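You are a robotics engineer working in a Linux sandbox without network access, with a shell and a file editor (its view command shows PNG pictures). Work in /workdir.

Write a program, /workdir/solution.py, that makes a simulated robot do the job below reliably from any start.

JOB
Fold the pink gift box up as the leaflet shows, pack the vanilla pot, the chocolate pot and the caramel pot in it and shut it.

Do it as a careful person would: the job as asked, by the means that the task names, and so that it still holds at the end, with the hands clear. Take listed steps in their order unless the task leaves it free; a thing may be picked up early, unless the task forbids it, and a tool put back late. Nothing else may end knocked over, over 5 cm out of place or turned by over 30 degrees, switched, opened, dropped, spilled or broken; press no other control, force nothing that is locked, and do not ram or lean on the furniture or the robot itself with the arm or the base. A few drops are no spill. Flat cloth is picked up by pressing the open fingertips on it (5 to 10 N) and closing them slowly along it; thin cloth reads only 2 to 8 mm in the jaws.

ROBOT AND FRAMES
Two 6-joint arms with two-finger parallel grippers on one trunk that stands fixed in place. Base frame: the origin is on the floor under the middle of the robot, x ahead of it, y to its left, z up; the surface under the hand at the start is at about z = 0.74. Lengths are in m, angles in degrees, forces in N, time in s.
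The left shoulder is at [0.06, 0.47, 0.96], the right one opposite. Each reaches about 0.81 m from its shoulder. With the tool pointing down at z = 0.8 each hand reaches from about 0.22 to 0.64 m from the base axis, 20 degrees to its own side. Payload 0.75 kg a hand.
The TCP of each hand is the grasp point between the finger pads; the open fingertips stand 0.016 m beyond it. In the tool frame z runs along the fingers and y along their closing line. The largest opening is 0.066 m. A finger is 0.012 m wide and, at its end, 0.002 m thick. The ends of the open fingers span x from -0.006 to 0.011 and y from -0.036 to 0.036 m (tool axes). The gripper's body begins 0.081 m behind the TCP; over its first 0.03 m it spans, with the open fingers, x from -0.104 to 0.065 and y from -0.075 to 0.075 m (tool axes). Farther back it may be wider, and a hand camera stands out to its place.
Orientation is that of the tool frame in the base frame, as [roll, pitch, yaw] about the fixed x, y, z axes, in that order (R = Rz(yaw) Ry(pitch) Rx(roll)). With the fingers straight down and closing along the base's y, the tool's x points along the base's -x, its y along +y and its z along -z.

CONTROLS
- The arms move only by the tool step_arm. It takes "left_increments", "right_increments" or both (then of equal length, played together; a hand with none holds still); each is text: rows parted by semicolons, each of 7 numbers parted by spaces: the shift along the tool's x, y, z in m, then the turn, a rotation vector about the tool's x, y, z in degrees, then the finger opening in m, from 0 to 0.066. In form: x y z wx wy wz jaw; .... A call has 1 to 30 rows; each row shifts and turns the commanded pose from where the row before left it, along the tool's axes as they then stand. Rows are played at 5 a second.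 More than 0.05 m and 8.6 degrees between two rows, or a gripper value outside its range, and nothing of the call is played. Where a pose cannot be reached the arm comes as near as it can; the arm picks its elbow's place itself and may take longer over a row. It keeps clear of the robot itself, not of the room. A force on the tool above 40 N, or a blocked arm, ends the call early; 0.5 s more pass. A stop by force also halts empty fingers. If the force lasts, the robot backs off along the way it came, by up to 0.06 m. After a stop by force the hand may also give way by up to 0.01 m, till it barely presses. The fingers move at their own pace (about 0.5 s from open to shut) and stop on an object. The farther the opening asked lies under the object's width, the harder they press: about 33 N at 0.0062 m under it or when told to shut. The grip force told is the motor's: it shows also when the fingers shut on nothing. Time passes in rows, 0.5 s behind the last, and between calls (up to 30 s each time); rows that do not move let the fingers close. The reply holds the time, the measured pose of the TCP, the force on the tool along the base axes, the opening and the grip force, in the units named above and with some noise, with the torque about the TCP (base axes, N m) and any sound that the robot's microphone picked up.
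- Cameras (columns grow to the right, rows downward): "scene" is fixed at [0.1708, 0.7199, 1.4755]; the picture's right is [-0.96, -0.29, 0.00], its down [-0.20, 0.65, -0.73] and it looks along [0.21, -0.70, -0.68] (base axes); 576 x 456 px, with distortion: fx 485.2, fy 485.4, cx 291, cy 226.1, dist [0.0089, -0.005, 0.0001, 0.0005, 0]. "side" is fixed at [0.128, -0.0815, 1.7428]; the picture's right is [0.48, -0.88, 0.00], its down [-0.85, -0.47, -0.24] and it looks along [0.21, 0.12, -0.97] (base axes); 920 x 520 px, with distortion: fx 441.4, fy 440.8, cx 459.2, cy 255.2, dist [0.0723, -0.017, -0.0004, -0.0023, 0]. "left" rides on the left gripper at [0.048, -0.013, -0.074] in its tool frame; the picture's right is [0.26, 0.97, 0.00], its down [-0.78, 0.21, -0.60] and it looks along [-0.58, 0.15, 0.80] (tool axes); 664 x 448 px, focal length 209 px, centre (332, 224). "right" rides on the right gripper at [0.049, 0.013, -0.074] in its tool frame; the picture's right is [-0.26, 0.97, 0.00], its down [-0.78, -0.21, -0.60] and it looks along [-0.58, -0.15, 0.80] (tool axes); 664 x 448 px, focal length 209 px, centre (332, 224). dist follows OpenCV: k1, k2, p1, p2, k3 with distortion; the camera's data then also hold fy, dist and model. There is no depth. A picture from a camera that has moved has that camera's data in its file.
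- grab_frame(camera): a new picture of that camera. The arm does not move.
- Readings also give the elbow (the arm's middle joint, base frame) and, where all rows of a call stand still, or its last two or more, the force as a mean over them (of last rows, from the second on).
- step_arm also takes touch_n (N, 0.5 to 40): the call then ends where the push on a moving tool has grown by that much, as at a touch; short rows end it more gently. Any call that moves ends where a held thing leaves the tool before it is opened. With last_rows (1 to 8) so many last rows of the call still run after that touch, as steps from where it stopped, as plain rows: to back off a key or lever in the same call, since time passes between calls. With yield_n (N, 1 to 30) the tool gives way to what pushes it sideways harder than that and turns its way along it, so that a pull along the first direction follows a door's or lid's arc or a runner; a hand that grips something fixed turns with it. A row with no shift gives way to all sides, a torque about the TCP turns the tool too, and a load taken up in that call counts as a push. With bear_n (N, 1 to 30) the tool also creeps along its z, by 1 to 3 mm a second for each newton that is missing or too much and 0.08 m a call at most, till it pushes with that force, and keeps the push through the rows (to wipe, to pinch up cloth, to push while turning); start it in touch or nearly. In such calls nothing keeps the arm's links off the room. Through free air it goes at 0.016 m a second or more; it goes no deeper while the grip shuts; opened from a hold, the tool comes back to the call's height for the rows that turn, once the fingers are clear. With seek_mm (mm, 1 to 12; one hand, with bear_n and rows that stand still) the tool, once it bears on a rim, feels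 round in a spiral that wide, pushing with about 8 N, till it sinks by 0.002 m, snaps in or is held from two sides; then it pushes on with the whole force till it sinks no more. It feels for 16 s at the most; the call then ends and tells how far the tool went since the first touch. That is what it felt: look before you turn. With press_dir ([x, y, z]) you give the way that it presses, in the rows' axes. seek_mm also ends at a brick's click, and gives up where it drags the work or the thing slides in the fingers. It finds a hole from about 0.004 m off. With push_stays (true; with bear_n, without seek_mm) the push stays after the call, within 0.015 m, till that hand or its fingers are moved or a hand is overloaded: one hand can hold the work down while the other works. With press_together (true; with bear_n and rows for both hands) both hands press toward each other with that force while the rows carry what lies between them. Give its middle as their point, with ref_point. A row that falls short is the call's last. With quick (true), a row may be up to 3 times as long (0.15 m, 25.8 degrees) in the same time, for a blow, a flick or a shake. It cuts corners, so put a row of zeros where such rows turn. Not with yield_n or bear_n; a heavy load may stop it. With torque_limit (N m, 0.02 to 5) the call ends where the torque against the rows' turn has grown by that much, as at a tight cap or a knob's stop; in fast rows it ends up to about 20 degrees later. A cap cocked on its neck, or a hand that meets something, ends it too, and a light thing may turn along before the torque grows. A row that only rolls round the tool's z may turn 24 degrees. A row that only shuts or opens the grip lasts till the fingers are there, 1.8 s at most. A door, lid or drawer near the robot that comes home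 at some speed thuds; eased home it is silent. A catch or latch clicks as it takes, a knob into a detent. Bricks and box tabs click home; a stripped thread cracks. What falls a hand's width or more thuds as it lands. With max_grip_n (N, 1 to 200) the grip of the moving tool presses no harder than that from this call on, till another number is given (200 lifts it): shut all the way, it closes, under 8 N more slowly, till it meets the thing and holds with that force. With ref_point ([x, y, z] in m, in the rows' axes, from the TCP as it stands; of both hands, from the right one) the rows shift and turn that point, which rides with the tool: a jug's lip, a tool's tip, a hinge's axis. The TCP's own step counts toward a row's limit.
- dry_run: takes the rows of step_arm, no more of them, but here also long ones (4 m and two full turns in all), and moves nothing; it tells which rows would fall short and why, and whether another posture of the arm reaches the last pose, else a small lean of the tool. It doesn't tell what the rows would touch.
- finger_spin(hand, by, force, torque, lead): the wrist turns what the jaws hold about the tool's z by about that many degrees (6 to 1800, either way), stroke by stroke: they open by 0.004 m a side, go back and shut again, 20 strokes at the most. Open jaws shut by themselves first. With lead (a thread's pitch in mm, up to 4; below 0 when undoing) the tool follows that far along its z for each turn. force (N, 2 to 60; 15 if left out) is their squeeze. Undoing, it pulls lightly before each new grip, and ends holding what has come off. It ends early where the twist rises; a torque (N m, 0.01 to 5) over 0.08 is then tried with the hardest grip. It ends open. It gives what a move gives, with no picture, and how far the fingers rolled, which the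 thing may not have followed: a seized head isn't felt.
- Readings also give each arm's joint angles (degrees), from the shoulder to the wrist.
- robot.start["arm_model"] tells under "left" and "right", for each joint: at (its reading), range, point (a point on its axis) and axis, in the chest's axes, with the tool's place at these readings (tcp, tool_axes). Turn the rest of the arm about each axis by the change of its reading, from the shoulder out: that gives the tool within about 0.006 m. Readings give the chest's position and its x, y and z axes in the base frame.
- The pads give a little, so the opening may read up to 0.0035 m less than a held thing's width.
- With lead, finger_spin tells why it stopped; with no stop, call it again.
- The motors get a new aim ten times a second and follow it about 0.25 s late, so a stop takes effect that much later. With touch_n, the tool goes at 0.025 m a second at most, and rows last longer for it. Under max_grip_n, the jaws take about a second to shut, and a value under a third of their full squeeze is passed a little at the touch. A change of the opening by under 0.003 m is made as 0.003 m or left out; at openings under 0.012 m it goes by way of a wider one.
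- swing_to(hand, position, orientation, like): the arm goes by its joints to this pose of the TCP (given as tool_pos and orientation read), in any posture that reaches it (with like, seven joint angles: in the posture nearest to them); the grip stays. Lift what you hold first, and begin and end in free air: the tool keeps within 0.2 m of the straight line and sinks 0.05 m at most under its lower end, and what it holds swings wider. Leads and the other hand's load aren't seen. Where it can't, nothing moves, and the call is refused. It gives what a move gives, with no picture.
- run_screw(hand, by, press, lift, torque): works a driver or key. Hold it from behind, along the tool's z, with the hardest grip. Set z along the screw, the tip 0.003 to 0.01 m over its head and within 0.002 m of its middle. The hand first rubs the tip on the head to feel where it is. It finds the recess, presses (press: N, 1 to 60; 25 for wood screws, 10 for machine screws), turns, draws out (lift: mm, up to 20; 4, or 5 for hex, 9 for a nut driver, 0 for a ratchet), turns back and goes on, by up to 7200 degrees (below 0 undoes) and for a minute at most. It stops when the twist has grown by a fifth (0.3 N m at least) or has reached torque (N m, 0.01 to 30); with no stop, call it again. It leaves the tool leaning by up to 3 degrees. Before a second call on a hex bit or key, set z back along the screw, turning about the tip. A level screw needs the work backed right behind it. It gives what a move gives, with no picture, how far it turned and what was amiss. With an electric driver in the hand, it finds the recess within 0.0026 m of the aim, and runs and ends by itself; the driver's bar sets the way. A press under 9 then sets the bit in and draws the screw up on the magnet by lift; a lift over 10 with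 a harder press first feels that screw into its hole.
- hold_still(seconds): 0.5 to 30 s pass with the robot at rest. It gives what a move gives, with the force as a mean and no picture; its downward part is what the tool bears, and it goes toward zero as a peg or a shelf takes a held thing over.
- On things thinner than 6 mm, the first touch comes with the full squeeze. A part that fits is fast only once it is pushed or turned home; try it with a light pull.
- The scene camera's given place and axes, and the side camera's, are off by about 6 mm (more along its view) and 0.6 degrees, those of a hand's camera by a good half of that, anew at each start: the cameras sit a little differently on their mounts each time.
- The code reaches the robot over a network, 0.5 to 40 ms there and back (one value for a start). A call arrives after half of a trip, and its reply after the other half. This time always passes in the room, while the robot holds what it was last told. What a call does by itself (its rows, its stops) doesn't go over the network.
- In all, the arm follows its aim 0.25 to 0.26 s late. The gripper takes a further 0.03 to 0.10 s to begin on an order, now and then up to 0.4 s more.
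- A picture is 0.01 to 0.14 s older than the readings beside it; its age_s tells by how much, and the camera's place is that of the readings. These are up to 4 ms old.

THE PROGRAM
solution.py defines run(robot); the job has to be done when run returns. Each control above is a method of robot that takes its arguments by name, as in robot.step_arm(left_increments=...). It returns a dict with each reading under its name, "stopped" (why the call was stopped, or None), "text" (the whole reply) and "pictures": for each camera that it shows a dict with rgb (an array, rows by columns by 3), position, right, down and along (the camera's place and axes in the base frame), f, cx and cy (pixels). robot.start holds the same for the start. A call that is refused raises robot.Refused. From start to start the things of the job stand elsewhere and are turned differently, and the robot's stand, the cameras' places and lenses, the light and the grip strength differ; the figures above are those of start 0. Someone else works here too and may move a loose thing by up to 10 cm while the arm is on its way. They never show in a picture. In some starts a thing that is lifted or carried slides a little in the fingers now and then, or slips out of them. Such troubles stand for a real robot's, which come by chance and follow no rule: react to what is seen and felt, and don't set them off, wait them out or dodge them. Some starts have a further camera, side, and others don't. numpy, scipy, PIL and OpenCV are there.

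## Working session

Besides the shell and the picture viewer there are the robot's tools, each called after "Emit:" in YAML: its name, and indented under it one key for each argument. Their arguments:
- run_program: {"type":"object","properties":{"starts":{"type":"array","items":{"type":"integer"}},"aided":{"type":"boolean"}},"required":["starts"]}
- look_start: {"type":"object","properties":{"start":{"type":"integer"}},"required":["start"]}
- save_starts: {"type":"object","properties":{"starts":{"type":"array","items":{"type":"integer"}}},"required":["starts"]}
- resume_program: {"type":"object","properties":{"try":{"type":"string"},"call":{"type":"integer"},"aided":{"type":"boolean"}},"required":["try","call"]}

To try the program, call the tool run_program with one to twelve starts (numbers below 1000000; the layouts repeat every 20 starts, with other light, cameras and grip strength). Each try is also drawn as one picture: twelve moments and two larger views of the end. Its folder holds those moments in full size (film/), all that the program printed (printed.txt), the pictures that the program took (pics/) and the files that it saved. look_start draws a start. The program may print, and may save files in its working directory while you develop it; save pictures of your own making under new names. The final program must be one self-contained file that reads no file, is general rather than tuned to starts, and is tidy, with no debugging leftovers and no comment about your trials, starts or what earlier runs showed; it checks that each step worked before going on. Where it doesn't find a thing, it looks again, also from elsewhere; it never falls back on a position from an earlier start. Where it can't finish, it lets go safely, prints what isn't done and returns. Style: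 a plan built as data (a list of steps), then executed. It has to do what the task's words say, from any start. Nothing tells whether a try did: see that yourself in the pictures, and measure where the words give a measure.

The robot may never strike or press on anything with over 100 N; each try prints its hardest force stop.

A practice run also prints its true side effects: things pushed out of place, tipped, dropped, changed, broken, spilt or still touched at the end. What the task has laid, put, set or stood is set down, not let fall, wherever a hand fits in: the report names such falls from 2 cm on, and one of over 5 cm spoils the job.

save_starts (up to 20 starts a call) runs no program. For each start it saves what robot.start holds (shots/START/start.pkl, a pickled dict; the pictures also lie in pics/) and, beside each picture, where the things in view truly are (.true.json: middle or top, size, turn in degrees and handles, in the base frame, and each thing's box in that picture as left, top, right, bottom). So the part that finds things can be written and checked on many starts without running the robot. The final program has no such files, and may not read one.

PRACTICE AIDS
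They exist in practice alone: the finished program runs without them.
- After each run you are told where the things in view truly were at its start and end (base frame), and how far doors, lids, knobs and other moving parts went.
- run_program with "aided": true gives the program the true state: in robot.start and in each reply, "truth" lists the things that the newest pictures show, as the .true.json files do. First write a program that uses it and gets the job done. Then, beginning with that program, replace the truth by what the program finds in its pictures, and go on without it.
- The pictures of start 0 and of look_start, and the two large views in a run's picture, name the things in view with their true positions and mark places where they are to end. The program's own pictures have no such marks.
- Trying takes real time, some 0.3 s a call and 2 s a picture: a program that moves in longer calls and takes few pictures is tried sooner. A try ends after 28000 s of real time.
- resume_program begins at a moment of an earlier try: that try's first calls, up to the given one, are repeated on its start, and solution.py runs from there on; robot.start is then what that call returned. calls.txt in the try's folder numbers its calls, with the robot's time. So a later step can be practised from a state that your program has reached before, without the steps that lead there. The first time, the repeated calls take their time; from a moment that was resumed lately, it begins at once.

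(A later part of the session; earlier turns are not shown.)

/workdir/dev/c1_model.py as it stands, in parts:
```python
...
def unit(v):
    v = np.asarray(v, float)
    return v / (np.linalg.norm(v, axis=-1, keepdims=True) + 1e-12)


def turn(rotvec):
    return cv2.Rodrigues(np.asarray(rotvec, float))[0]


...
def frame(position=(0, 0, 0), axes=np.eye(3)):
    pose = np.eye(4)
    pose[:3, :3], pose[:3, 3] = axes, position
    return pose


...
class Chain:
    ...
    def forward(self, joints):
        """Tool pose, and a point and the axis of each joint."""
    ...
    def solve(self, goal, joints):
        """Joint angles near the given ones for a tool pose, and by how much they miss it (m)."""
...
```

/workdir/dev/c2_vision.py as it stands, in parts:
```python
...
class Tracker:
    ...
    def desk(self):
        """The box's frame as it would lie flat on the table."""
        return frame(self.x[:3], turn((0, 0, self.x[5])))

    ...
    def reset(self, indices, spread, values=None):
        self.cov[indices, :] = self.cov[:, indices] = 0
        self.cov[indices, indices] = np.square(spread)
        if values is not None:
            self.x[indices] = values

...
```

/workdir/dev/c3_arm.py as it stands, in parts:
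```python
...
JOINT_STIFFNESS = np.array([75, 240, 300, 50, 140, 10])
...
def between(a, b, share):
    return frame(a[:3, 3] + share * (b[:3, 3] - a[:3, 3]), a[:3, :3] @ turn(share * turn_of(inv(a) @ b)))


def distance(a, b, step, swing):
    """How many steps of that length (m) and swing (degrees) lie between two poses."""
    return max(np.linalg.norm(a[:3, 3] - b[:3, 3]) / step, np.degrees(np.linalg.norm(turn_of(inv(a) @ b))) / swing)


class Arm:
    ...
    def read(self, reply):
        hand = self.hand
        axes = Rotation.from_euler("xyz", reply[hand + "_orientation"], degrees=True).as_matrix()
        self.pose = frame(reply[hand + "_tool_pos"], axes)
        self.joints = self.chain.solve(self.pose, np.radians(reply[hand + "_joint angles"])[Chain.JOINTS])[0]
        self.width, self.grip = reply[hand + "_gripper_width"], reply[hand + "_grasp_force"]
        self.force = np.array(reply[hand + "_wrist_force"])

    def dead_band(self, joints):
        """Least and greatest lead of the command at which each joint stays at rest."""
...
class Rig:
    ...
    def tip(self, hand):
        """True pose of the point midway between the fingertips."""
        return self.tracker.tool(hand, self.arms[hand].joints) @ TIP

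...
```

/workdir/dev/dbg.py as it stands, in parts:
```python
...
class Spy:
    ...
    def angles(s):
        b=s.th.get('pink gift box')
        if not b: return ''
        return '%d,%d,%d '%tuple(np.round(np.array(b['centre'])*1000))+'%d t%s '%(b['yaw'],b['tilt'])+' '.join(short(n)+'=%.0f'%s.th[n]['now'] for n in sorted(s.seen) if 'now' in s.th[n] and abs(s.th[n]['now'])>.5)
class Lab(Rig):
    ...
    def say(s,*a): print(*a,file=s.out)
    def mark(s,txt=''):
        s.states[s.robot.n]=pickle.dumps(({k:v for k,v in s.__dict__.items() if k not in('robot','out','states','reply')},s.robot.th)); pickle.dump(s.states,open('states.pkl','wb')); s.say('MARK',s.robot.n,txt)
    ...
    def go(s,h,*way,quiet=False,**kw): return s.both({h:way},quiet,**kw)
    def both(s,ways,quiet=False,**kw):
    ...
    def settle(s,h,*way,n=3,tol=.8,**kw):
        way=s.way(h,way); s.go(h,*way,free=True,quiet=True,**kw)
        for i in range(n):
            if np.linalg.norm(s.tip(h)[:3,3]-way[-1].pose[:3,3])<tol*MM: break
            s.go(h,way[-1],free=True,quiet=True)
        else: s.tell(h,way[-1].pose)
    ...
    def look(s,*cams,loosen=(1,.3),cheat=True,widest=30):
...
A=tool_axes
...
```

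```bash
cd /workdir; cat dev/c3_arm.py dev/dbg.py dev/sk.py; cat solution.py
```

```text
from c2_vision import *
from collections import namedtuple


# ---------------------------------------------------------------- moving

# A waypoint: the true pose of the fingertips' middle, the opening, and the force (N) to bear down with.
Spot = namedtuple("Spot", "pose jaw press", defaults=(None, 0.0))
JOINT_STIFFNESS = np.array([75, 240, 300, 50, 140, 10])


def tool_axes(yaw=0.0, lean_u=0.0, lean_v=0.0):
    """Tool axes in the box frame. At yaw 0 the jaws close along u with the camera in front;
    the leans (degrees) tip the gripper's body toward +u and +v."""
    return turn(np.radians([-lean_v, lean_u, 0.0])) @ turn((0, 0, np.radians(yaw + 90))) @ np.diag([-1.0, 1, -1])


def between(a, b, share):
    return frame(a[:3, 3] + share * (b[:3, 3] - a[:3, 3]), a[:3, :3] @ turn(share * turn_of(inv(a) @ b)))


def distance(a, b, step, swing):
    """How many steps of that length (m) and swing (degrees) lie between two poses."""
    return max(np.linalg.norm(a[:3, 3] - b[:3, 3]) / step, np.degrees(np.linalg.norm(turn_of(inv(a) @ b))) / swing)


class Arm:
    """One arm: its readings, and commands that lead it by as much as its joints' friction holds it back."""

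    def __init__(self, hand, chain, start):
        self.hand, self.chain, self.lag = hand, chain, np.zeros(6)
        self.read(start)
        self.command, self.jaw, self.press, self.aim = self.pose, self.width, 0.0, self.joints

    def read(self, reply):
        hand = self.hand
        axes = Rotation.from_euler("xyz", reply[hand + "_orientation"], degrees=True).as_matrix()
        self.pose = frame(reply[hand + "_tool_pos"], axes)
        self.joints = self.chain.solve(self.pose, np.radians(reply[hand + "_joint angles"])[Chain.JOINTS])[0]
        self.width, self.grip = reply[hand + "_gripper_width"], reply[hand + "_grasp_force"]
        self.force = np.array(reply[hand + "_wrist_force"])

    def dead_band(self, joints):
        """Least and greatest lead of the command at which each joint stays at rest."""
        tool, points, axes = self.chain.forward(joints)
        masses = [(0.35 * points[1] + 0.65 * points[2], 0.9, 2), ((points[2] + points[3]) / 2, 0.32, 3),
                  ((points[3] + points[4]) / 2, 0.41, 4), ((points[4] + points[5]) / 2, 0.12, 5),
                  (apply(tool, (-0.02, 0, -0.105)), 0.95, 6)]
        shoulder, elbow = (sum(m * np.cross(c - points[j], (0, 0, -9.81)) @ axes[j] for c, m, k in masses if j < k)
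                           for j in (1, 2))
        low = [-0.12, 0.53 - 0.21 * shoulder, -1.95 + 0.37 * elbow, -0.2, -0.25, -0.22]
        high = [0.12, 0.78 - 0.05 * shoulder, -1.1 + 0.41 * elbow, 0.2, 0.25, 0.22]
        return np.radians(low) + self.lag, np.radians(high) + self.lag

    def give(self, joints, press):
        """How far the joints yield when the fingertips bear down with that force."""
        tool, points, axes = self.chain.forward(joints)
        return -press * np.cross(axes, (tool @ TIP)[:3, 3] - points)[:, 2] / JOINT_STIFFNESS

    def rows(self, path):
        """Text rows for a path of (joint angles, jaw, press)."""
        before = self.joints + self.give(self.joints, self.press)
        lead = self.chain.solve(self.command, before)[0] - before
        rows = []
        for self.aim, self.jaw, self.press in path:
            joints = self.aim + self.give(self.aim, self.press)
            low, high = self.dead_band(joints)
            lead = np.clip(np.clip(lead, low, high) + 6 * (joints - before), low, high)
            pose = self.chain.forward(joints + lead)[0]
            pose = between(self.command, pose, 1 / max(1, distance(self.command, pose, 0.048, 8.4)))
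            step = inv(self.command) @ pose
            rows.append(" ".join("%.6f" % n for n in (*step[:3, 3], *np.degrees(turn_of(step)), self.jaw)))
            self.command, before = pose, joints
        return "; ".join(rows)

    def learn(self):
        """After a free move: what is left of the error is the joints' sag in this posture."""
        self.lag = np.clip(self.lag + 0.7 * (self.aim - self.joints), -0.025, 0.025)


class Rig:
    """The robot, moved in terms of where its fingertips truly are."""

    def __init__(self, robot):
        self.robot, start = robot, robot.start
        chest = frame(start["chest position"], np.transpose(start["chest axes"]))
        self.chains = {h: Chain(start["arm_model"][h], chest) for h in HANDS}
        self.arms = {h: Arm(h, self.chains[h], start) for h in HANDS}
        self.tracker = Tracker(self.chains)
        self.fixed = [name for name in ("scene", "side") if name in start["pictures"]]
        self.reply = start

    def picture(self, camera, reply=None):
        data = (reply or self.robot.grab_frame(camera=camera))["pictures"][camera]
        return Picture(camera, data, {h: a.joints for h, a in self.arms.items()},
                       {h: a.width for h, a in self.arms.items()})

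    def tip(self, hand):
        """True pose of the point midway between the fingertips."""
        return self.tracker.tool(hand, self.arms[hand].joints) @ TIP

    def joints_for(self, hand, tip, near):
        tracker = self.tracker
        offsets = tracker.x[tracker.OFFSETS[hand]]
        joints, miss = self.chains[hand].solve(tip @ inv(TIP) @ inv(nudge(tracker.x[tracker.PLAY[hand]])), near + offsets)
        return joints - offsets, miss

    def spread_out(self, hand, way, step, swing):
        """Joint angles, opening and press, row by row, through the waypoints."""
        arm, path = self.arms[hand], []
        joints, here = arm.joints, Spot(self.tip(hand), arm.jaw, arm.press)
        for spot in way:
            spot = spot._replace(jaw=here.jaw if spot.jaw is None else spot.jaw)
            count = int(max(distance(here.pose, spot.pose, step, swing), abs(spot.press - here.press) / 6)) + 1
            for share in np.arange(1, count + 1) / count:
                joints, miss = self.joints_for(hand, between(here.pose, spot.pose, share), joints)
                self.worst_miss = max(self.worst_miss, miss)
                path.append((joints, spot.jaw, here.press + share * (spot.press - here.press)))
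            here = spot
        return path

    def move(self, ways, step=25 * MM, swing=5.5, free=False, **options):
        """Play the hands' waypoints together. False if the robot stopped on the way."""
        self.worst_miss = 0
        paths = {hand: self.spread_out(hand, way, step, swing) for hand, way in ways.items()}
        count = max(len(path) for path in paths.values())
        for path in paths.values():
            path += path[-1:] * (count - len(path))
        for first in range(0, count, 30):
            rows = {hand + "_increments": self.arms[hand].rows(path[first:first + 30]) for hand, path in paths.items()}
            self.take(self.robot.step_arm(**rows, **options))
            if self.reply["stopped"]:
                for arm in self.arms.values():
                    arm.command, arm.press = arm.pose, 0.0
                return False
        if free:
            for hand in ways:
                self.arms[hand].learn()
        return True

    def take(self, reply):
        self.reply = reply
        for arm in self.arms.values():
            arm.read(reply)
import pickle,sys,os,glob,time
from c3_arm import *
np.set_printoptions(suppress=True,linewidth=220,precision=1)
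def tname(n): return n.replace('pink gift box ','').replace(' flap','').replace('wall top','top').replace('lid wing','wing').replace(' wall','')
def short(n): return {'front':'F','back':'B','lid':'L','tuck':'T'}.get(n) or ''.join(w[0] for w in n.split())
def overlay(tr,p,k=1):
    im=np.clip((p.rgb[...,::-1]/255.)**.8*255,0,255).astype(np.uint8).copy()
    if not hasattr(p,'clear'): p.clear=tr.clear_view(p)
    e=cv2.Canny((p.clear*255).astype(np.uint8),50,100)>0; im[e]=(0,160,255)
    point,pixel,across,panel,on=tr.rims_in_view(p)
    for q,o in zip(pixel,on): cv2.circle(im,tuple(int(round(a*16)) for a in q),12,(255,255,0) if o else (0,255,0),-1,cv2.LINE_AA,4)
    return cv2.rotate(im,cv2.ROTATE_180) if p.camera in HANDS else im
class Spy:
    """Wraps the robot: counts calls, keeps the truth."""
    def __init__(s,robot): s.r=robot; s.start=robot.start; s.Refused=robot.Refused; s.n=0; s.th={}; s.seen=[]; s.note(robot.start)
    def note(s,r):
        if 'truth' in r: s.seen=[]
        for t in r.get('truth',[]): n=tname(t['name']); s.th[n]=t; s.seen.append(n)
    def __getattr__(s,k):
        f=getattr(s.r,k)
        def g(**kw): r=f(**kw); s.n+=1; s.note(r); return r
        return g
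    def angles(s):
        b=s.th.get('pink gift box')
        if not b: return ''
        return '%d,%d,%d '%tuple(np.round(np.array(b['centre'])*1000))+'%d t%s '%(b['yaw'],b['tilt'])+' '.join(short(n)+'=%.0f'%s.th[n]['now'] for n in sorted(s.seen) if 'now' in s.th[n] and abs(s.th[n]['now'])>.5)
class Lab(Rig):
    def __init__(s,robot,resume=None):
        s.out=open('out.txt','w',buffering=1); s.states={}; spy=Spy(robot)
        if resume:
            s.states=pickle.load(open(glob.glob(f'/workdir/runs/{resume[0]}*/states.pkl')[0],'rb'))
            st,th=pickle.loads(s.states[resume[1]]); s.__dict__.update(st); s.robot=spy; spy.n=resume[1]; spy.th={**th,**spy.th}; s.reply=robot.start
        else:
            Rig.__init__(s,spy); tr=s.tracker; b=spy.th['pink gift box']
            tr.reset([0,1,5],[.002,.002,.02],[*b['centre'][:2],np.radians(b['yaw'])])
            ps=[s.picture(c,spy.start) for c in HANDS]
            for p in ps: tr.seat_camera(p)
            tr.update(ps+[s.picture(c,spy.start) for c in s.fixed],45)
    def say(s,*a): print(*a,file=s.out)
    def mark(s,txt=''):
        s.states[s.robot.n]=pickle.dumps(({k:v for k,v in s.__dict__.items() if k not in('robot','out','states','reply')},s.robot.th)); pickle.dump(s.states,open('states.pkl','wb')); s.say('MARK',s.robot.n,txt)
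    def P(s,p,R): return s.tracker.desk()@frame(np.array(p)*MM,R)
    def way(s,h,way):
        return [w if isinstance(w,Spot) else Spot(s.P(w[0],w[1]),None if len(w)<3 or w[2] is None else w[2]*MM,w[3] if len(w)>3 else 0) for w in way]
    def go(s,h,*way,quiet=False,**kw): return s.both({h:way},quiet,**kw)
    def both(s,ways,quiet=False,**kw):
        W={h:s.way(h,w) for h,w in ways.items()}; ok=s.move(W,**kw)
        if not ok: s.say('STOP',s.reply['stopped'][:110])
        if s.worst_miss>.001: s.say('MISS',s.worst_miss)
        snd=[l for l in s.reply['text'].split('\n') if any(w in l for w in('click','thud','sound','heard'))]
        if snd: s.say(snd)
        if not quiet:
            for h in W: s.tell(h,W[h][-1][0])
        return ok
    def settle(s,h,*way,n=3,tol=.8,**kw):
        way=s.way(h,way); s.go(h,*way,free=True,quiet=True,**kw)
        for i in range(n):
            if np.linalg.norm(s.tip(h)[:3,3]-way[-1].pose[:3,3])<tol*MM: break
            s.go(h,way[-1],free=True,quiet=True)
        else: s.tell(h,way[-1].pose)
    def tell(s,h,goal):
        D=s.tracker.desk(); t=inv(D)@s.tip(h); g=inv(D)@goal; a=s.arms[h]
        s.say(s.robot.n,h[0],'%.0f,%.0f,%.0f'%tuple(g[:3,3]/MM),'e %.1f,%.1f,%.1f'%tuple((t-g)[:3,3]/MM),'F %.0f,%.0f,%.0f'%tuple(D[:3,:3].T@a.force),'j%.1f/%.0f'%(a.width/MM,a.grip),'|',s.robot.angles())
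    def look(s,*cams,loosen=(1,.3),cheat=True,widest=30):
        tr=s.tracker; ps=[s.picture(c) for c in cams]; tr.loosen(*loosen)
        if cheat:
            for n in s.robot.seen:
                if n in INDEX: tr.expect(n,s.robot.th[n]['now'],1)
            for n in INDEX:
                if n!='floor' and n not in s.robot.seen: i=5+INDEX[n]; tr.cov[i,i]+=np.radians(2)**2
            b=s.robot.th['pink gift box']
            if np.hypot(*(tr.x[:2]-b['centre'][:2]))>.004 or abs(np.degrees(tr.x[5])-b['yaw'])>1.5: tr.reset([0,1,5],[.002,.002,.02],[*b['centre'][:2],np.radians(b['yaw'])])
        for p in ps:
            if p.camera in HANDS and p.jaws[p.camera]>.06 and tr.cov[tr.MOUNT[p.camera][2],tr.MOUNT[p.camera][2]]>.0004**2: tr.seat_camera(p)
        tr.update(ps,widest)
        for p in ps: cv2.imwrite('ov_%03d_%s.png'%(s.robot.n,p.camera),overlay(tr,p))
        s.say('look',s.robot.n,*[(p.camera+' %d/%d'%(p.found[1].sum(),len(p.found[1]))) for p in ps if hasattr(p,'found')],'box %.1f,%.1f,%.1f'%tuple(tr.x[:3]/MM),np.degrees(tr.x[5]).round(1),*['%.1f,%.1f,%.1f'%tuple((inv(tr.desk())@s.tip(h))[:3,3]/MM) for h in cams if h in HANDS],'|',s.robot.angles())
A=tool_axes
from scipy.spatial import ConvexHull
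def aim(back,camera):
    z=-unit(back); x=unit(np.array(camera,float)-z*np.dot(camera,z)); return np.c_[x,np.cross(z,x),z]
def _grid(p):
    lo,hi=p.outline.min(0),p.outline.max(0); g=np.array([(a,b,CARD/2) for a in np.arange(lo[0],hi[0],.005) for b in np.arange(lo[1],hi[1],.005)])
    g=g[(g@p.outward.T<=(p.outline*p.outward).sum(1)).all(1)]
    return np.vstack([g,RIM_POINT[RIM_PANEL==INDEX[p.name]],p.outline])
GRID=[_grid(p) for p in PANELS]
def parts(jaw):
    j=(0,jaw/2,0)
    return dict(zip(['f-','f+','c-','c+','rail','d405','body','cam'],[(part+j)*(1,s,1) for part in (FINGER,CARRIAGE) for s in (-1,1)]+BODY))
def clearance(tip,jaw,angles,lim=4,skip=('f-','f+')):
    """tip pose in the desk frame; angles dict. Returns close pairs in mm."""
    P=panel_poses(np.eye(4),np.radians([angles.get(p.name,0) for p in PANELS[1:]])); T=tip@inv(TIP); out=[]
    for n,pts in parts(jaw).items():
        E=ConvexHull(pts).equations; z=apply(T,pts)[:,2].min()/MM
        if z<lim+3 and (n not in skip or z<-1.5): out.append('%s/table %.0f'%(n,z))
        for p,g,pose in zip(PANELS,GRID,P):
            d=(apply(inv(T)@pose,g)@E[:,:3].T+E[:,3]).max(1).min()/MM-.75
            if d<(lim if n not in skip else 1): out.append('%s/%s %.0f'%(n,short(p.name) if p.name!='floor' else 'fl',d))
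    return out
from dbg import *
L,R_='left','right'
cos=lambda a:np.cos(np.radians(a)); sin=lambda a:np.sin(np.radians(a))
def drag(b,x=.340,y=.155,yaw=-90):
    P={L:([-185,15,0],A(0,0,5)),R_:([185,15,0],A(0,15,10))}
    up=lambda h,w,j=0,f=0:(np.add(P[h][0],(0,0,w)),P[h][1],j,f)
    b.both({h:[up(h,100,66)] for h in P},free=True,quiet=True)
    b.look(L,R_)
    b.both({h:[up(h,15)] for h in P},free=True,quiet=True)
    b.both({h:[up(h,12)] for h in P},free=True,quiet=True)
    b.both({h:[up(h,1.5),up(h,1.5,0,7)] for h in P},step=.006)
    tr=b.tracker; D=tr.desk(); G=frame((x,y,D[2,3]),turn((0,0,np.radians(yaw))))
    n=int(distance(D,G,.006,2))+1
    b.both({h:[Spot(between(D,G,k/n)@frame(np.add(P[h][0],(0,0,1.5))*MM,P[h][1]),0,7) for k in range(1,n+1)] for h in P})
    tr.reset([0,1,5],[.003,.003,.03],[x,y,np.radians(yaw)])
    b.both({h:[up(h,1.5),up(h,15),up(h,100,66)] for h in P},quiet=True)
    b.look(L,R_)
def stroke(b,h,at,out,yaw,ell,roll,d=6,grip=4,press=11):
    at=np.array([*at,1.5]); out=np.array([*out,0.]); up=np.array([0,0,1.])
    def S(W,a=0,lift=0,jaw=None,f=0):
        y=out*cos(a)+up*sin(a)
        return (at-out*(d+2.5)+y*(2.5+W/2)+lift*up,A(yaw,-a*out[0],-a*out[1]),W if jaw is None else jaw,f)
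    def tips():
        T=inv(b.tracker.desk())@b.tip(h); y=T[:3,1]*np.sign(T[:3,1]@out); r=b.arms[h].width/2+.00125
        return (T[2,3]-r*y[2])/MM,(T[2,3]+r*y[2])/MM
    Wc=d+ell; Wo=min(66,Wc+6)
    b.settle(h,S(Wo,0,50,jaw=66)); b.look(h,loosen=(3,1.5))
    b.settle(h,S(Wo,-4,12))
    b.go(h,S(Wo,-4,3.5),S(Wo,-4,3.5,f=press),step=.008,quiet=True); zo=tips()[1]
    b.go(h,S(Wo,-1.3,0,f=press),S(Wo,1,f=press),quiet=True); zi=tips()[0]
    a0=np.degrees((zo+.5-zi)/Wo)
    b.go(h,S(Wo,a0,f=press),quiet=True); b.say('tips zo %.1f zi %.1f a0 %.1f now %.1f %.1f'%(zo,zi,a0,*tips()))
    j=Wc-10
    b.go(h,S(Wc,a0,jaw=j,f=press),S(Wc,a0,jaw=j,f=press),max_grip_n=grip); b.say('pinched %.1f %.1f'%tips())
    W=b.arms[h].width/MM
    b.go(h,*[S(W,a,jaw=j,f=press) for a in np.linspace(a0,roll,int(roll/3)+1)[1:]])
    W=b.arms[h].width/MM
    b.go(h,S(W,roll,0,jaw=W+4),S(W,roll,3,jaw=W+4),S(W,roll,6,jaw=W+4),S(W,roll,20,jaw=66),S(Wo,0,50,jaw=66))
def sweep_pt(at,out,yaw,ell,th,W=66,deep=15,lean=0):
    at=np.array([*at,.75]); out=np.array([*out,0.]); up=np.array([0,0,1.])
    if th<=90: o,z=ell*cos(th)+.75-.105*deep,ell*sin(th)-deep
    else: r=ell-deep; o,z=r*cos(th)+.75*sin(th),r*sin(th)-.75*cos(th)
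    y=out*cos(lean)+up*sin(lean)
    return (at+o*out+z*up-y*W/2,A(yaw,-lean*out[0],-lean*out[1]),W)
import sys; sys.path.insert(0,'/workdir/dev')
from sk import *
def run(robot):
    b=Lab(robot)
    drag(b,.343); b.mark()
    stroke(b,R_,(166.7,15),(1,0),0,54.3,40,d=7.5)
    b.go(R_,([230,0,150],A(0,15,0)),quiet=True)
    stroke(b,L,(-166.7,15),(-1,0),0,54.3,40,d=7.5)
    stroke(b,L,(-97.5,168),(-1,0),0,49.3,30,d=7)
    stroke(b,L,(-50,-51),(0,-1),-90,55.8,40)
    b.look(L); b.mark()
```

View /workdir/start0/pics/000_scene.png

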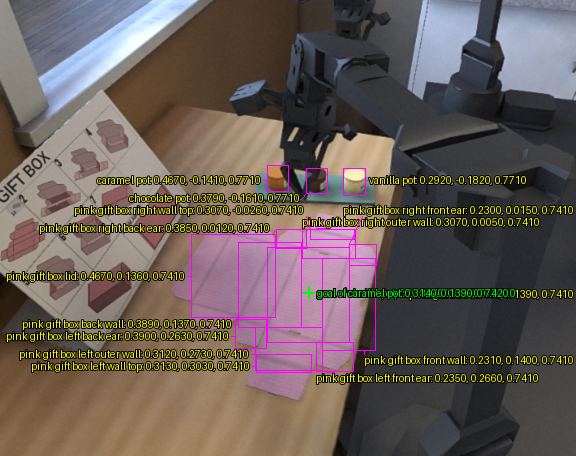

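```bash
cd /workdir; cat runs/017_start0/out.txt; cat runs/017_start6/out.txt; ls runs/017_start0 runs/017_start0/film; cat runs/008_start0/out.txt 2>/dev/null | head -50; ls runs/008_start0
```

```text
look 3 left 126/155 right 219/241 box 310.2,138.6,740.0 -91.2 -182.9,11.9,100.7 184.2,17.9,103.4 | 310,139,741 -91 t0 
6 l -185,15,1 e 1.1,-0.1,-0.6 F -1,-2,8 j0.0/23 | 310,139,741 -91 t0 
6 r 185,15,1 e 0.3,-0.0,-1.0 F 0,1,13 j0.0/26 | 310,139,741 -91 t0 
7 l -202,43,1 e 1.8,-3.2,-0.8 F -2,-11,13 j0.0/23 | 336,156,741 -91 t0 
7 r 168,51,1 e -1.3,-7.3,-1.2 F 11,-9,14 j0.0/26 | 336,156,741 -91 t0 
look 10 left 109/131 right 214/236 box 339.3,156.7,740.0 -90.6 -184.7,15.5,97.7 185.6,20.2,98.2 | 339,157,741 -90 t0 
MARK 10 
look 13 right 106/107 box 338.5,156.9,740.0 -90.5 192.1,15.9,51.5 | 339,157,741 -90 t0 
17 r 192,15,11 e -1.2,0.4,0.9 F 4,-2,-3 j66.0/0 | 339,157,741 -90 t0 
tips zo -2.1 zi -0.4 a0 -1.0 now 0.0 -0.7
21 r 190,15,1 e 2.4,-0.7,-1.3 F 11,-6,11 j58.1/9 | 342,157,741 -91 t0 rt=1
pinched -0.1 -0.7
MISS 0.1435629596099593
22 r 181,15,22 e 9.5,-10.7,115.4 F -3,1,-3 j53.0/0 | 343,162,741 -91 t0 
MISS 0.15803800358083683
23 r 192,15,52 e 6.4,2.4,88.6 F -1,1,-2 j66.0/0 | 343,162,741 -91 t0 
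MISS 0.23213795766822107
look 26 left 96/109 box 343.7,162.5,739.9 -91.4 -187.1,6.4,51.4 | 343,162,741 -91 t0 
tips zo -1.3 zi 0.8 a0 -1.4 now 0.8 -0.9
32 l -190,15,1 e -1.3,-0.2,-0.5 F -1,2,1 j58.0/3 | 345,161,741 -90 t0 li=1 lt=1
pinched 0.9 -0.6
33 l -181,15,22 e -3.5,1.5,-1.5 F -6,-7,14 j55.9/2 | 347,160,741 -90 t0 li=33 lt=12
34 l -192,15,51 e -1.0,0.7,-0.6 F 1,6,-4 j66.0/0 | 350,155,741 -90 t0 li=11
look 38 left 67/75 box 351.0,154.0,739.9 -90.3 -127.9,163.4,51.3 | 350,155,741 -90 t0 li=11
42 l -122,168,11 e 0.3,0.2,-0.5 F -0,-2,-2 j63.1/0 | 350,155,741 -90 t0 li=11
tips zo -1.4 zi 0.7 a0 -1.4 now 0.9 -0.7
46 l -119,168,1 e -1.3,-1.5,-0.8 F -4,-6,14 j54.7/6 | 350,156,741 -90 t0 li=11
pinched 0.7 -0.8
47 l -114,168,16 e 0.0,-1.0,-3.5 F -6,-7,8 j46.2/0 | 350,157,741 -90 t0 lw=7
48 l -122,168,51 e -1.8,0.6,2.8 F 3,9,-2 j66.0/0 | 351,156,741 -90 t0 lw=7
52 l -50,-78,51 e -1.0,-0.4,-1.2 F 4,4,-3 j66.0/0 | 351,156,741 -90 t0 li=11
look 53 left 216/247 box 351.5,157.6,739.9 -90.2 -47.1,-78.6,50.8 | 351,156,741 -90 t0 li=11
57 l -50,-78,11 e -0.7,0.2,-0.8 F 1,-1,0 j66.0/0 | 351,156,741 -90 t0 li=11
tips zo -1.0 zi 0.8 a0 -1.1 now 0.9 -0.5
61 l -50,-76,1 e -0.7,0.8,-0.3 F -2,-3,1 j51.2/0 | 355,156,741 -91 t0 li=11
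pinched 1.0 0.0
62 l -50,-64,20 e 2.9,-4.3,0.1 F -5,-11,16 j50.2/0 | 356,156,741 -91 t0 li=11
63 l -50,-78,52 e -0.0,-0.1,-0.2 F 5,4,-3 j66.0/0 | 360,156,741 -90 t0 li=11
look 64 left 204/236 box 360.7,157.2,739.9 -90.3 -50.0,-87.7,51.2 | 360,156,741 -90 t0 li=11
MARK 64 
look 3 left 134/159 right 224/249 box 347.3,164.1,740.2 -108.1 -177.6,17.0,100.3 185.4,11.5,99.0 | 350,163,741 -108 t0 
6 l -185,15,1 e -0.4,-1.3,-2.7 F -2,0,9 j0.0/20 | 350,162,741 -108 t0 
6 r 185,15,1 e 0.9,0.3,-0.9 F 1,-1,10 j0.0/22 | 350,162,741 -108 t0 
7 l -170,-45,1 e -0.6,2.2,-2.1 F -1,6,-3 j0.0/20 | 355,163,741 -97 t0 
7 r 181,71,1 e -3.0,-13.9,-0.9 F 9,-6,11 j0.0/21 | 355,163,741 -97 t0 
look 10 left 116/139 right 246/282 box 354.4,163.0,740.4 -96.6 -176.0,-14.7,97.8 191.5,27.2,102.1 | 356,162,741 -97 t0 
MARK 10 
14 r 192,15,52 e -0.0,-0.7,1.3 F -11,5,-3 j65.6/0 | 356,162,741 -97 t0 
look 15 right 96/96 box 353.5,162.8,740.4 -96.5 192.0,15.0,53.2 | 356,162,741 -97 t0 
19 r 192,15,11 e -2.0,-0.1,2.5 F 7,-4,2 j65.6/0 | 356,162,741 -97 t0 
tips zo -2.2 zi -0.3 a0 -1.2 now -0.2 -1.4
23 r 190,15,1 e 1.7,0.7,-1.6 F 9,-4,6 j57.1/3 | 358,162,741 -97 t0 ri=1 rt=1
pinched -0.3 -1.3
MISS 0.14192180259045112
24 r 180,15,21 e 25.0,-15.0,89.8 F -10,4,-2 j51.7/0 | 360,169,741 -97 t0 
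MISS 0.14909253008945803
25 r 192,15,51 e 7.5,2.0,92.3 F 3,-1,-2 j65.6/0 | 360,169,741 -97 t0 
30 l -192,15,51 e 0.3,1.8,-0.5 F 0,4,-4 j66.0/0 | 360,169,741 -97 t0 
look 31 left 109/112 box 359.2,170.3,740.3 -97.1 -183.8,10.1,51.7 | 360,169,741 -97 t0 
tips zo -3.3 zi 0.1 a0 -2.6 now 0.1 -2.7
38 l -190,15,-0 e -0.4,1.1,-0.1 F -1,-3,-1 j52.7/0 | 360,164,741 -97 t0 
pinched 1.2 -1.4
39 l -179,15,20 e -0.2,1.3,-3.7 F -4,-5,5 j52.4/0 | 363,162,741 -98 t0 
40 l -192,15,52 e -1.9,0.1,1.2 F 2,7,-3 j66.0/0 | 364,161,741 -98 t0 
44 l -122,168,52 e -0.3,0.8,4.1 F 1,4,-4 j66.0/0 | 364,161,741 -98 t0 
look 45 left 64/69 box 362.4,161.7,740.3 -97.1 -129.8,164.9,55.3 | 364,161,741 -98 t0 
49 l -122,168,11 e -1.1,0.1,0.4 F -2,-9,2 j62.9/0 | 364,161,741 -98 t0 
tips zo -4.8 zi -2.2 a0 -1.9 now -1.8 -3.6
53 l -119,168,0 e 0.4,-1.9,-1.0 F -1,-5,2 j47.9/0 | 364,162,741 -98 t0 
pinched 0.3 -1.4
54 l -111,168,15 e -4.5,-1.5,-4.9 F -6,-12,11 j46.6/0 | 364,161,741 -98 t0 
55 l -122,168,52 e -2.3,0.3,0.4 F 3,12,-3 j65.6/0 | 366,160,741 -98 t0 
59 l -50,-78,52 e -1.1,0.4,0.1 F -2,-2,2 j65.6/0 | 366,160,741 -98 t0 
look 60 left 212/246 box 362.6,158.8,740.2 -97.7 -53.1,-78.8,51.7 | 366,160,741 -98 t0 
tips zo -2.3 zi -0.7 a0 -0.9 now -0.4 -1.3
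66 l -50,-76,1 e -0.8,-3.2,-1.3 F -2,-1,-2 j53.7/1 | 366,160,741 -98 t0 
pinched 0.1 -0.9
67 l -50,-65,20 e -1.3,-3.8,-4.3 F -5,-8,8 j51.3/0 | 371,159,741 -98 t0 
68 l -50,-78,51 e -1.5,-1.1,-0.9 F 4,6,-4 j65.6/0 | 373,158,741 -98 t0 
look 69 left 196/226 box 371.1,158.0,740.2 -97.7 -51.0,-86.8,50.5 | 373,158,741 -98 t0 
MARK 69 
runs/017_start0:
calls.txt
film
film.png
out.txt
ov_003_left.png
ov_003_right.png
ov_010_left.png
ov_010_right.png
ov_013_right.png
ov_026_left.png
ov_038_left.png
ov_053_left.png
ov_064_left.png
pics
printed.txt
solution.py
states.pkl

runs/017_start0/film:
00_0s.png
01_6s.png
02_17s.png
03_25s.png
04_32s.png
05_37s.png
06_48s.png
07_54s.png
08_60s.png
09_67s.png
10_80s.png
11_84s.png
4 l [-150.   10.  110.] e [ 0.1  0.4 -0.6] [ 0.  -0.   0.1] F [ 3.  4. -1.] j66.0/0 | [0.31, 0.139, 0.741] -91.0 t0 
look 5 ('left',) ['180/219'] box [311.4 140.  740. ] -90.9 [-149.4    7.9  109.3] | [0.31, 0.139, 0.741] -91.0 t0 
8 l [-192.   22.   40.] e [-0.4  0.2 -0.2] [ 0.1  0.2 -0.2] F [0. 2. 2.] j66.0/0 | [0.31, 0.139, 0.741] -91.0 t0 
look 9 ('left',) ['77/77'] box [311.8 140.4 739.9] -91.0 [-192.1   21.4   39.9] | [0.31, 0.139, 0.741] -91.0 t0 
13 l [-192.   22.   10.] e [-0.  -0.6 -0.7] [-0.1  0.  -0.3] F [ 2.  3. -4.] j66.0/0 | [0.31, 0.139, 0.741] -91.0 t0 
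look 14 ('left',) ['77/77'] box [312.1 140.7 739.8] -91.0 [-191.7   20.9    9.5] | [0.31, 0.139, 0.741] -91.0 t0 
MARK 14 
15 l [-192.   22.    6.] e [0.6 0.2 0.6] [ 0.1 -0.2  0.2] F [2. 2. 4.] j66.0/0 | [0.31, 0.139, 0.741] -91.0 t0 
16 l [-192.   22.    4.] e [-0.5 -1.1 -0.6] [-0.2  0.1  0.3] F [-2. -3.  3.] j66.0/0 | [0.31, 0.139, 0.741] -91.0 t0 
17 l [-192.   22.    2.] e [0.1 0.2 0.4] [ 0.1  0.  -0.1] F [-3. -4.  2.] j66.0/0 | [0.31, 0.139, 0.741] -91.0 t0 
18 l [-192.   22.    1.] e [0.2 0.5 0.2] [ 0.1  0.  -0.1] F [-2. -4.  3.] j66.0/0 | [0.31, 0.139, 0.741] -91.0 t0 
19 l [-192.   22.    0.] e [0.7 1.  0.4] [ 0.3 -0.1 -0.2] F [-1.  0.  5.] j66.0/0 | [0.31, 0.139, 0.741] -91.0 t0 
20 l [-192.   22.   -1.] e [0.7 1.  1.2] [ 0.3 -0.3  0.2] F [0. 3. 5.] j66.0/0 | [0.31, 0.138, 0.741] -91.0 t0 
21 l [-192.   22.   -2.] e [0.7 1.  2.2] [ 0.3 -0.3  0.2] F [-1. -2.  8.] j66.0/0 | [0.31, 0.138, 0.741] -91.0 t0 
MARK 21 
look 22 ('left',) ['69/69'] box [312.3 140.7 739.7] -91.0 [-191.4   22.8    0.2] | [0.31, 0.138, 0.741] -91.0 t0 
23 l [-192.   22.   -2.] e [1.9 1.7 2.2] [ 0.3 -0.3 -0.1] F [-3. -7. 10.] j61.7/4 | [0.31, 0.139, 0.741] -91.0 t0 
24 l [-192.   22.   -2.] e [1.9 1.8 2.2] [ 0.3 -0.4 -0.1] F [ 1.  0. 10.] j61.7/5 | [0.31, 0.139, 0.741] -91.0 t0 lt=1
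look 25 ('left',) ['64/64'] box [312.3 141.3 739.7] -91.2 [-189.5   23.     0.3] | [0.31, 0.139, 0.741] -91.0 t0 lt=1
MARK 25 
26 l [-192.    22.     0.6] e [2.  1.3 1.9] [ 0.2 -0.6  0.1] F [-3. -6.  8.] j61.2/3 | [0.31, 0.139, 0.741] -92.0 t0 li=2 lt=2
27 l [-191.8   22.     2.2] e [1.7 1.7 1.7] [ 0.4 -0.4 -0. ] F [-2. -7.  6.] j61.0/3 | [0.31, 0.139, 0.741] -92.0 t0 li=4 lt=4
28 l [-191.5   22.     4.3] e [0.7 2.2 2. ] [ 0.5 -0.1  0.1] F [-3. -6.  4.] j57.6/2 | [0.31, 0.139, 0.741] -92.0 t0 li=6 lt=6
29 l [-191.    22.     6.5] e [0.4 2.8 1.4] [0.6 0.1 0.1] F [-2. -2.  1.] j41.1/0 | [0.31, 0.14, 0.741] -92.0 t0 
30 l [-190.8   22.     6. ] e [-0.2  3.6  2.2] [ 0.7 -0.1  0.1] F [-3. -6.  9.] j40.6/0 | [0.31, 0.14, 0.741] -92.0 t0 
look 32 ('left', 'scene') ['25/32', '204/206'] box [311.1 141.1 739.7] -91.9 [-191.    24.8    7.8] | [0.31, 0.14, 0.741] -92.0 t0 
calls.txt
film
film.png
out.txt
ov_005_left.png
ov_009_left.png
ov_014_left.png
ov_022_left.png
ov_025_left.png
ov_032_left.png
ov_032_scene.png
pics
printed.txt
solution.py
states.pkl
```

```bash
cd /workdir/dev && python - <<'EOF'
s=open('c3_arm.py').read()
s=s.replace('''# A waypoint: the true pose of the fingertips' middle, the opening, and the force (N) to bear down with.
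Spot = namedtuple("Spot", "pose jaw press", defaults=(None, 0.0))''','''# A waypoint: the true pose of the fingertips' middle, the opening, and the force (N) to push with.
Spot = namedtuple("Spot", "pose jaw push", defaults=(None, np.zeros(3)))''')
s=s.replace("self.command, self.jaw, self.press, self.aim = self.pose, self.width, 0.0, self.joints","self.command, self.jaw, self.push, self.aim = self.pose, self.width, np.zeros(3), self.joints")
s=s.replace('''    def give(self, joints, press):
        """How far the joints yield when the fingertips bear down with that force."""
        tool, points, axes = self.chain.forward(joints)
        return -press * np.cross(axes, (tool @ TIP)[:3, 3] - points)[:, 2] / JOINT_STIFFNESS

    def rows(self, path):
        """Text rows for a path of (joint angles, jaw, press)."""
        before = self.joints + self.give(self.joints, self.press)
        lead = self.chain.solve(self.command, before)[0] - before
        rows = []
        for self.aim, self.jaw, self.press in path:
            joints = self.aim + self.give(self.aim, self.press)
            low, high = self.dead_band(joints)
            lead = np.clip(np.clip(lead, low, high) + 6 * (joints - before), low, high)
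''','''    def give(self, joints, push):
        """How far the joints yield when the fingertips push with that force."""
        tool, points, axes = self.chain.forward(joints)
        return np.cross(axes, (tool @ TIP)[:3, 3] - points) @ push / JOINT_STIFFNESS

    def origin(self):
        """Where the next move begins: a pushing arm goes on from its aim, a free one from where it is."""
        return self.aim if self.push.any() else self.joints

    def rows(self, path, before):
        """Text rows for a path of (joint angles, jaw, push) that begins at the given joint angles."""
        before = before + self.give(before, self.push)
        lead = self.chain.solve(self.command, before)[0] - before
        rows = []
        for self.aim, self.jaw, self.push in path:
            give = self.give(self.aim, self.push)
            joints = self.aim + give
            low, high = self.dead_band(joints)
            lead = np.clip(np.clip(lead, low, high) + 6 * (joints - before) + 0.4 * give, low, high)
''')
s=s.replace('''        """Joint angles, opening and press, row by row, through the waypoints."""
        arm, path = self.arms[hand], []
        joints, here = arm.joints, Spot(self.tip(hand), arm.jaw, arm.press)
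        for spot in way:
            spot = spot._replace(jaw=here.jaw if spot.jaw is None else spot.jaw)
            count = int(max(distance(here.pose, spot.pose, step, swing), abs(spot.press - here.press) / 6)) + 1''','''        """Joint angles, opening and push, row by row, through the waypoints."""
        arm, path = self.arms[hand], []
        joints = arm.origin()
        here = Spot(self.tracker.tool(hand, joints) @ TIP, arm.jaw, arm.push)
        for spot in way:
            spot = spot._replace(jaw=here.jaw if spot.jaw is None else spot.jaw)
            count = int(max(distance(here.pose, spot.pose, step, swing), np.linalg.norm(spot.push - here.push) / 6)) + 1''')
s=s.replace("path.append((joints, spot.jaw, here.press + share * (spot.press - here.press)))","path.append((joints, spot.jaw, here.push + share * (spot.push - here.push)))")
s=s.replace('''            rows = {hand + "_increments": self.arms[hand].rows(path[first:first + 30]) for hand, path in paths.items()}
''','''            rows = {}
            for hand, path in paths.items():
                arm = self.arms[hand]
                rows[hand + "_increments"] = arm.rows(path[first:first + 30], arm.aim if first else arm.origin())
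''')
s=s.replace("arm.command, arm.press = arm.pose, 0.0","arm.command, arm.push = arm.pose, np.zeros(3)")
open('c3_arm.py','w').write(s)
s=open('dbg.py').read()
s=s.replace("w[3] if len(w)>3 else 0) for w in way]","s.F(w[3] if len(w)>3 else 0)) for w in way]\n    def F(s,f): return s.tracker.desk()[:3,:3]@(np.array([0,0,-f],float) if np.isscalar(f) else np.array(f,float))")
open('dbg.py','w').write(s)
EOF
cat > sk.py <<'EOF'
from dbg import *
L,R_='left','right'
cos=lambda a:np.cos(np.radians(a)); sin=lambda a:np.sin(np.radians(a))
UP=np.array([0,0,1.])
def drag(b,x=.343,y=.155,yaw=-90,f=7):
    P={L:([-185,15,0],A(0,0,5)),R_:([185,15,0],A(0,15,10))}
    up=lambda h,w,j=0,f=0:(np.add(P[h][0],(0,0,w)),P[h][1],j,f)
    b.both({h:[up(h,100,66)] for h in P},free=True,quiet=True)
    b.look(L,R_)
    b.both({h:[up(h,15)] for h in P},free=True,quiet=True)
    b.both({h:[up(h,12)] for h in P},free=True,quiet=True)
    b.both({h:[up(h,1.5),up(h,1.5,0,f)] for h in P},step=.006)
    tr=b.tracker; D=tr.desk(); G=frame((x,y,D[2,3]),turn((0,0,np.radians(yaw))))
    loc={h:inv(D)@b.tip(h) for h in P}
    n=int(distance(D,G,.005,1.5))+1
    def push(h): return unit((G@loc[h]-D@loc[h])[:3,3])*.7*f-UP*f
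    b.both({h:[Spot(between(D,G,k/n)@loc[h],0,push(h)) for k in range(0,n+1)]+[Spot(G@loc[h],0,-UP*f)] for h in P})
    a,c=b.tip(L)[:3,3],b.tip(R_)[:3,3]; d=c-a; m=(a+c)/2; yaw=np.arctan2(d[1],d[0]); m=m-turn((0,0,yaw))@(0,.015,0)
    tr.reset([0,1,5],[.003,.003,.03],[m[0],m[1],yaw]); b.say('guess',m*1000,np.degrees(yaw))
    b.both({h:[up(h,1.5),up(h,15),up(h,100,66)] for h in P},quiet=True)
    b.look(L,R_)
def hold(b,h,at,R,f=15):
    b.go(h,([*at,70],R,0),([*at,15],R,0),free=True,quiet=True)
    b.go(h,([*at,1.5],R,0),([*at,1.5],R,0,f),step=.006)
def finger(at,out,yaw,o,z,lean=5,W=66,f=0,lean2=0):
    """the outer finger's inner tip corner at o out from `at`, z up"""
    out=np.array([*out,0.]); y=out*cos(lean)-UP*sin(lean)
    return (np.array([*at,0.])+o*out+z*UP-y*W/2,A(yaw,lean*out[0]+lean2*abs(out[1]),lean*out[1]+lean2*abs(out[0])),W,f)
def pry(b,h,at,out,yaw,ell,th,N=3,lean=4,lean2=0,W=66,gap=4):
    o3=np.array([*out,0.]); S=lambda o,z,f=0:finger(at,out,yaw,o,z,lean,W,f,lean2)
    b.settle(h,S(ell+gap,50)); b.look(h,loosen=(2,1))
    b.settle(h,S(ell+gap,8))
    b.go(h,S(ell+gap,.2),S(ell+gap,.2,3),step=.004)
    b.go(h,S(ell,.2,-UP*2-o3*(N+2)),S(ell,.2,-UP*1-o3*(N+1)),step=.002)
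    for t0 in range(0,th,15):
        b.go(h,*[S(ell*cos(t),.2+ell*sin(t),-N*(o3*cos(t)+UP*sin(t))+1*(UP*cos(t)-o3*sin(t))) for t in range(t0+3,t0+16,3)])
    return S
EOF
cat > ../solution.py <<'EOF'
import sys; sys.path.insert(0,'/workdir/dev')
from sk import *
def run(robot):
    b=Lab(robot)
    drag(b); b.mark()
    hold(b,R_,(50,10),A(90,35,0)); b.mark()
    S=pry(b,L,(-121,51),(0,1),-90,54,45,gap=3)
    b.go(L,S(54*cos(45)+2,54*sin(45)+5),S(50,90),S(50,120)); b.mark()
    S=pry(b,L,(-105.8,25),(-1,0),0,115.2,30)
    b.go(L,S(125,60),S(125,110)); b.mark()
    S=pry(b,L,(-50,-51),(0,-1),-90,55.8,45,lean=4)
    b.go(L,S(60,45),S(60,110)); b.mark()
    b.look(L)
EOF
```

```text
(no output)
```

Emit:
run_program:
  starts: [6]
  aided: true

```text
start 6: the program ran to its end; ended at 73 s after 54 calls; force stops 0; side effects: gift box is still touched; picture: runs/018_start6/film.png
truly, at the start (base frame, m): pink gift box middle [0.35, 0.163, 0.741], turned -108.0 degrees; vanilla pot middle [0.341, -0.184, 0.771], turned -87.0 degrees; pink gift box inside top [0.354, 0.161, 0.742], turned -108.0 degrees; chocolate pot middle [0.428, -0.161, 0.771], turned -75.0 degrees; caramel pot middle [0.515, -0.138, 0.771], turned -63.0 degrees; pink gift box front wall middle [0.275, 0.187, 0.741], turned to 0.0 degrees (shut 90.0, open 0.0); pink gift box back wall middle [0.425, 0.138, 0.741], turned to -0.0 degrees (shut 90.0, open 0.0); pink gift box right outer wall middle [0.308, 0.035, 0.741], turned to -0.0 degrees (shut 90.0, open 0.0); pink gift box right front ear middle [0.237, 0.068, 0.741], turned to -0.0 degrees (shut 90.0, open 0.0); pink gift box right back ear middle [0.384, 0.019, 0.741], turned to 0.0 degrees (shut 90.0, open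 0.0); pink gift box right wall top middle [0.299, 0.007, 0.741], turned to -0.0 degrees (shut 90.0, open 0.0); pot board middle [0.428, -0.161, 0.745], turned -75.0 degrees; pink gift box right inner wall middle [0.289, -0.022, 0.741], turned to -0.0 degrees (shut 90.0, open 0.0); pink gift box lid middle [0.499, 0.113, 0.741], turned to -0.0 degrees (shut 90.0, open 0.0); pink gift box left outer wall middle [0.392, 0.29, 0.741], turned to -0.0 degrees (shut 90.0, open 0.0); pink gift box right lid wing middle [0.463, 0.001, 0.741], turned to 0.0 degrees (shut 90.0, open 0.0)
truly, at the end (base frame, m): pink gift box middle [0.35, 0.155, 0.741], turned -92.0 degrees; vanilla pot middle [0.341, -0.184, 0.771], turned -87.0 degrees; pink gift box inside top [0.354, 0.155, 0.742], turned -92.0 degrees; chocolate pot middle [0.428, -0.161, 0.771], turned -75.0 degrees; caramel pot middle [0.515, -0.138, 0.771], turned -63.0 degrees; pink gift box right outer wall middle [0.344, 0.021, 0.741], turned to 0.0 degrees (shut 90.0, open 0.0); pink gift box back wall middle [0.429, 0.151, 0.741], turned to 0.0 degrees (shut 90.0, open 0.0); pink gift box right back ear middle [0.422, 0.026, 0.741], turned to 0.0 degrees (shut 90.0, open 0.0); pink gift box front wall middle [0.271, 0.158, 0.741], turned to 0.0 degrees (shut 90.0, open 0.0); pink gift box right wall top middle [0.343, -0.009, 0.741], turned to -0.2 degrees (shut 90.0, open 0.0); pink gift box right front ear middle [0.267, 0.033, 0.741], turned to 0.0 degrees (shut 90.0, open 0.0); pink gift box right inner wall middle [0.341, -0.039, 0.741], turned to 0.2 degrees (shut 90.0, open 0.0); pink gift box left front ear middle [0.278, 0.284, 0.741], turned to 0.0 degrees (shut 90.0, open 0.0); pink gift box lid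 middle [0.507, 0.148, 0.741], turned to -0.0 degrees (shut 90.0, open 0.0); pink gift box right lid wing middle [0.503, 0.03, 0.741], turned to 0.0 degrees (shut 90.0, open 0.0); pink gift box left outer wall middle [0.356, 0.289, 0.741], turned to 0.0 degrees (shut 90.0, open 0.0)
truly, parts that move: pink gift box front wall turns from 90 (shut) to 0 (open) degrees: 0 at the start, 0 to 0.1 on the way, 0 at the end; pink gift box back wall turns from 90 (shut) to 0 (open) degrees: -0 at the start, -0 to -0 on the way, 0 at the end; pink gift box right outer wall turns from 90 (shut) to 0 (open) degrees: -0 at the start, -0.1 to 0.1 on the way, 0 at the end; pink gift box right front ear turns from 90 (shut) to 0 (open) degrees: -0 at the start, -0 to -0 on the way, 0 at the end; pink gift box right back ear turns from 90 (shut) to 0 (open) degrees: 0 at the start, 0 to 0 on the way, 0 at the end; pink gift box right wall top turns from 90 (shut) to 0 (open) degrees: -0 at the start, -0.2 to -0 on the way, -0.2 at the end; pink gift box right inner wall turns from 90 (shut) to 0 (open) degrees: -0 at the start, -0 to 0.3 on the way, 0.2 at the end; pink gift box lid turns from 90 (shut) to 0 (open) degrees: -0 at the start, -0 to -0 on the way, -0 at the end
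```

```bash
cd /workdir; cat $(ls -d runs/* | tail -1)/out.txt
```

```text
look 3 left 135/159 right 228/251 box 347.2,163.9,740.2 -108.1 -178.3,17.1,99.9 185.4,12.7,100.8 | 350,163,741 -108 t0 
6 l -185,15,1 e 0.3,-1.1,-2.6 F -1,1,8 j0.0/20 | 350,163,741 -108 t0 
6 r 185,15,1 e 0.7,-0.4,-0.8 F 0,-1,10 j0.0/22 | 350,163,741 -108 t0 
7 l -170,-45,-1 e -0.1,4.9,0.3 F -1,-1,1 j0.0/20 | 349,155,741 -92 t0 
7 r 182,70,1 e 1.3,3.0,-0.0 F -1,4,12 j0.0/21 | 349,155,741 -92 t0 
guess [345.9 152.7 740.1] -90.23335848764464
look 10 left 118/141 right 235/256 box 347.3,155.8,740.3 -92.2 -182.9,9.5,98.2 187.5,21.1,101.9 | 349,155,741 -92 t0 
MARK 10 
12 r 50,10,1 e 1.1,0.1,1.0 F -0,-1,22 j0.0/22 | 350,155,741 -92 t0 
MARK 12 
16 l -121,75,52 e 0.9,1.3,1.7 F 1,4,-4 j66.0/0 | 350,155,741 -92 t0 
look 17 left 223/270 box 348.1,155.7,740.2 -92.2 -120.5,75.4,54.8 | 350,155,741 -92 t0 
21 l -121,75,10 e -0.5,0.0,-1.4 F -1,-4,2 j66.0/0 | 350,155,741 -92 t0 
22 l -121,75,3 e -0.1,-1.3,-3.4 F -1,1,6 j65.6/0 | 350,155,741 -92 t0 
23 l -121,72,3 e 2.5,-1.5,-2.7 F 2,4,-4 j66.0/0 | 350,155,741 -92 t0 
24 l -121,70,16 e 2.6,-5.3,-3.5 F 2,6,-4 j66.0/0 | 350,155,741 -92 t0 lbe=1
25 l -121,65,30 e 2.0,-5.7,-4.6 F 3,7,-4 j66.0/0 | 350,155,741 -92 t0 lbe=1
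26 l -121,56,41 e 1.6,-5.2,-4.5 F 2,7,-4 j66.0/0 | 350,155,741 -92 t0 lbe=1
27 l -121,68,122 e -1.4,-0.8,-3.3 F 1,0,-4 j66.0/0 | 350,155,741 -92 t0 lbe=1
MARK 27 
look 31 left 91/93 box 347.4,156.8,740.1 -92.2 -190.3,25.7,52.3 | 350,155,741 -92 t0 lbe=1
35 l -192,25,10 e 0.3,-1.3,-0.0 F -2,-5,0 j66.0/0 | 350,155,741 -92 t0 lbe=1
36 l -192,25,3 e 0.7,2.4,0.3 F 1,-0,1 j66.0/0 | 350,155,741 -92 t0 lbe=1
37 l -188,25,3 e 7.0,4.3,2.4 F 0,-1,0 j66.0/0 | 350,155,741 -92 t0 lbe=1
38 l -184,25,32 e 4.7,1.7,1.9 F 1,-0,-5 j66.0/0 | 350,155,741 -92 t0 lbe=1
39 l -173,25,60 e 3.8,-0.2,2.5 F -0,0,-6 j66.0/0 | 350,155,741 -92 t0 lbe=1
40 l -198,25,112 e -4.7,-0.8,-0.5 F -0,-0,-5 j66.0/0 | 350,155,741 -92 t0 lbe=1
MARK 40 
44 l -50,-78,52 e -1.0,-0.5,-0.9 F 3,2,-2 j66.0/0 | 350,155,741 -92 t0 
look 45 left 172/208 box 346.7,155.5,740.0 -92.1 -52.9,-77.7,51.3 | 350,155,741 -92 t0 
48 l -50,-78,3 e 0.7,-1.0,-1.8 F 1,0,3 j66.0/0 | 350,155,741 -92 t0 
49 l -50,-74,3 e 2.3,7.3,1.0 F 0,1,0 j66.0/0 | 350,155,741 -92 t0 
50 l -50,-72,17 e 1.8,5.8,1.4 F -1,-1,-5 j66.0/0 | 350,155,741 -92 t0 
51 l -50,-66,30 e 1.4,5.2,0.7 F 1,-1,-6 j66.0/0 | 350,155,741 -92 t0 
52 l -50,-58,42 e 0.5,3.6,-0.3 F 0,-0,-5 j66.0/0 | 350,155,741 -92 t0 
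53 l -50,-78,112 e 1.5,-1.3,-1.5 F -0,0,-5 j66.0/0 | 350,155,741 -92 t0 
MARK 53 
look 54 left 236/264 box 346.3,153.9,740.1 -92.1 -50.6,-79.4,110.2 | 350,155,741 -92 t0 
```

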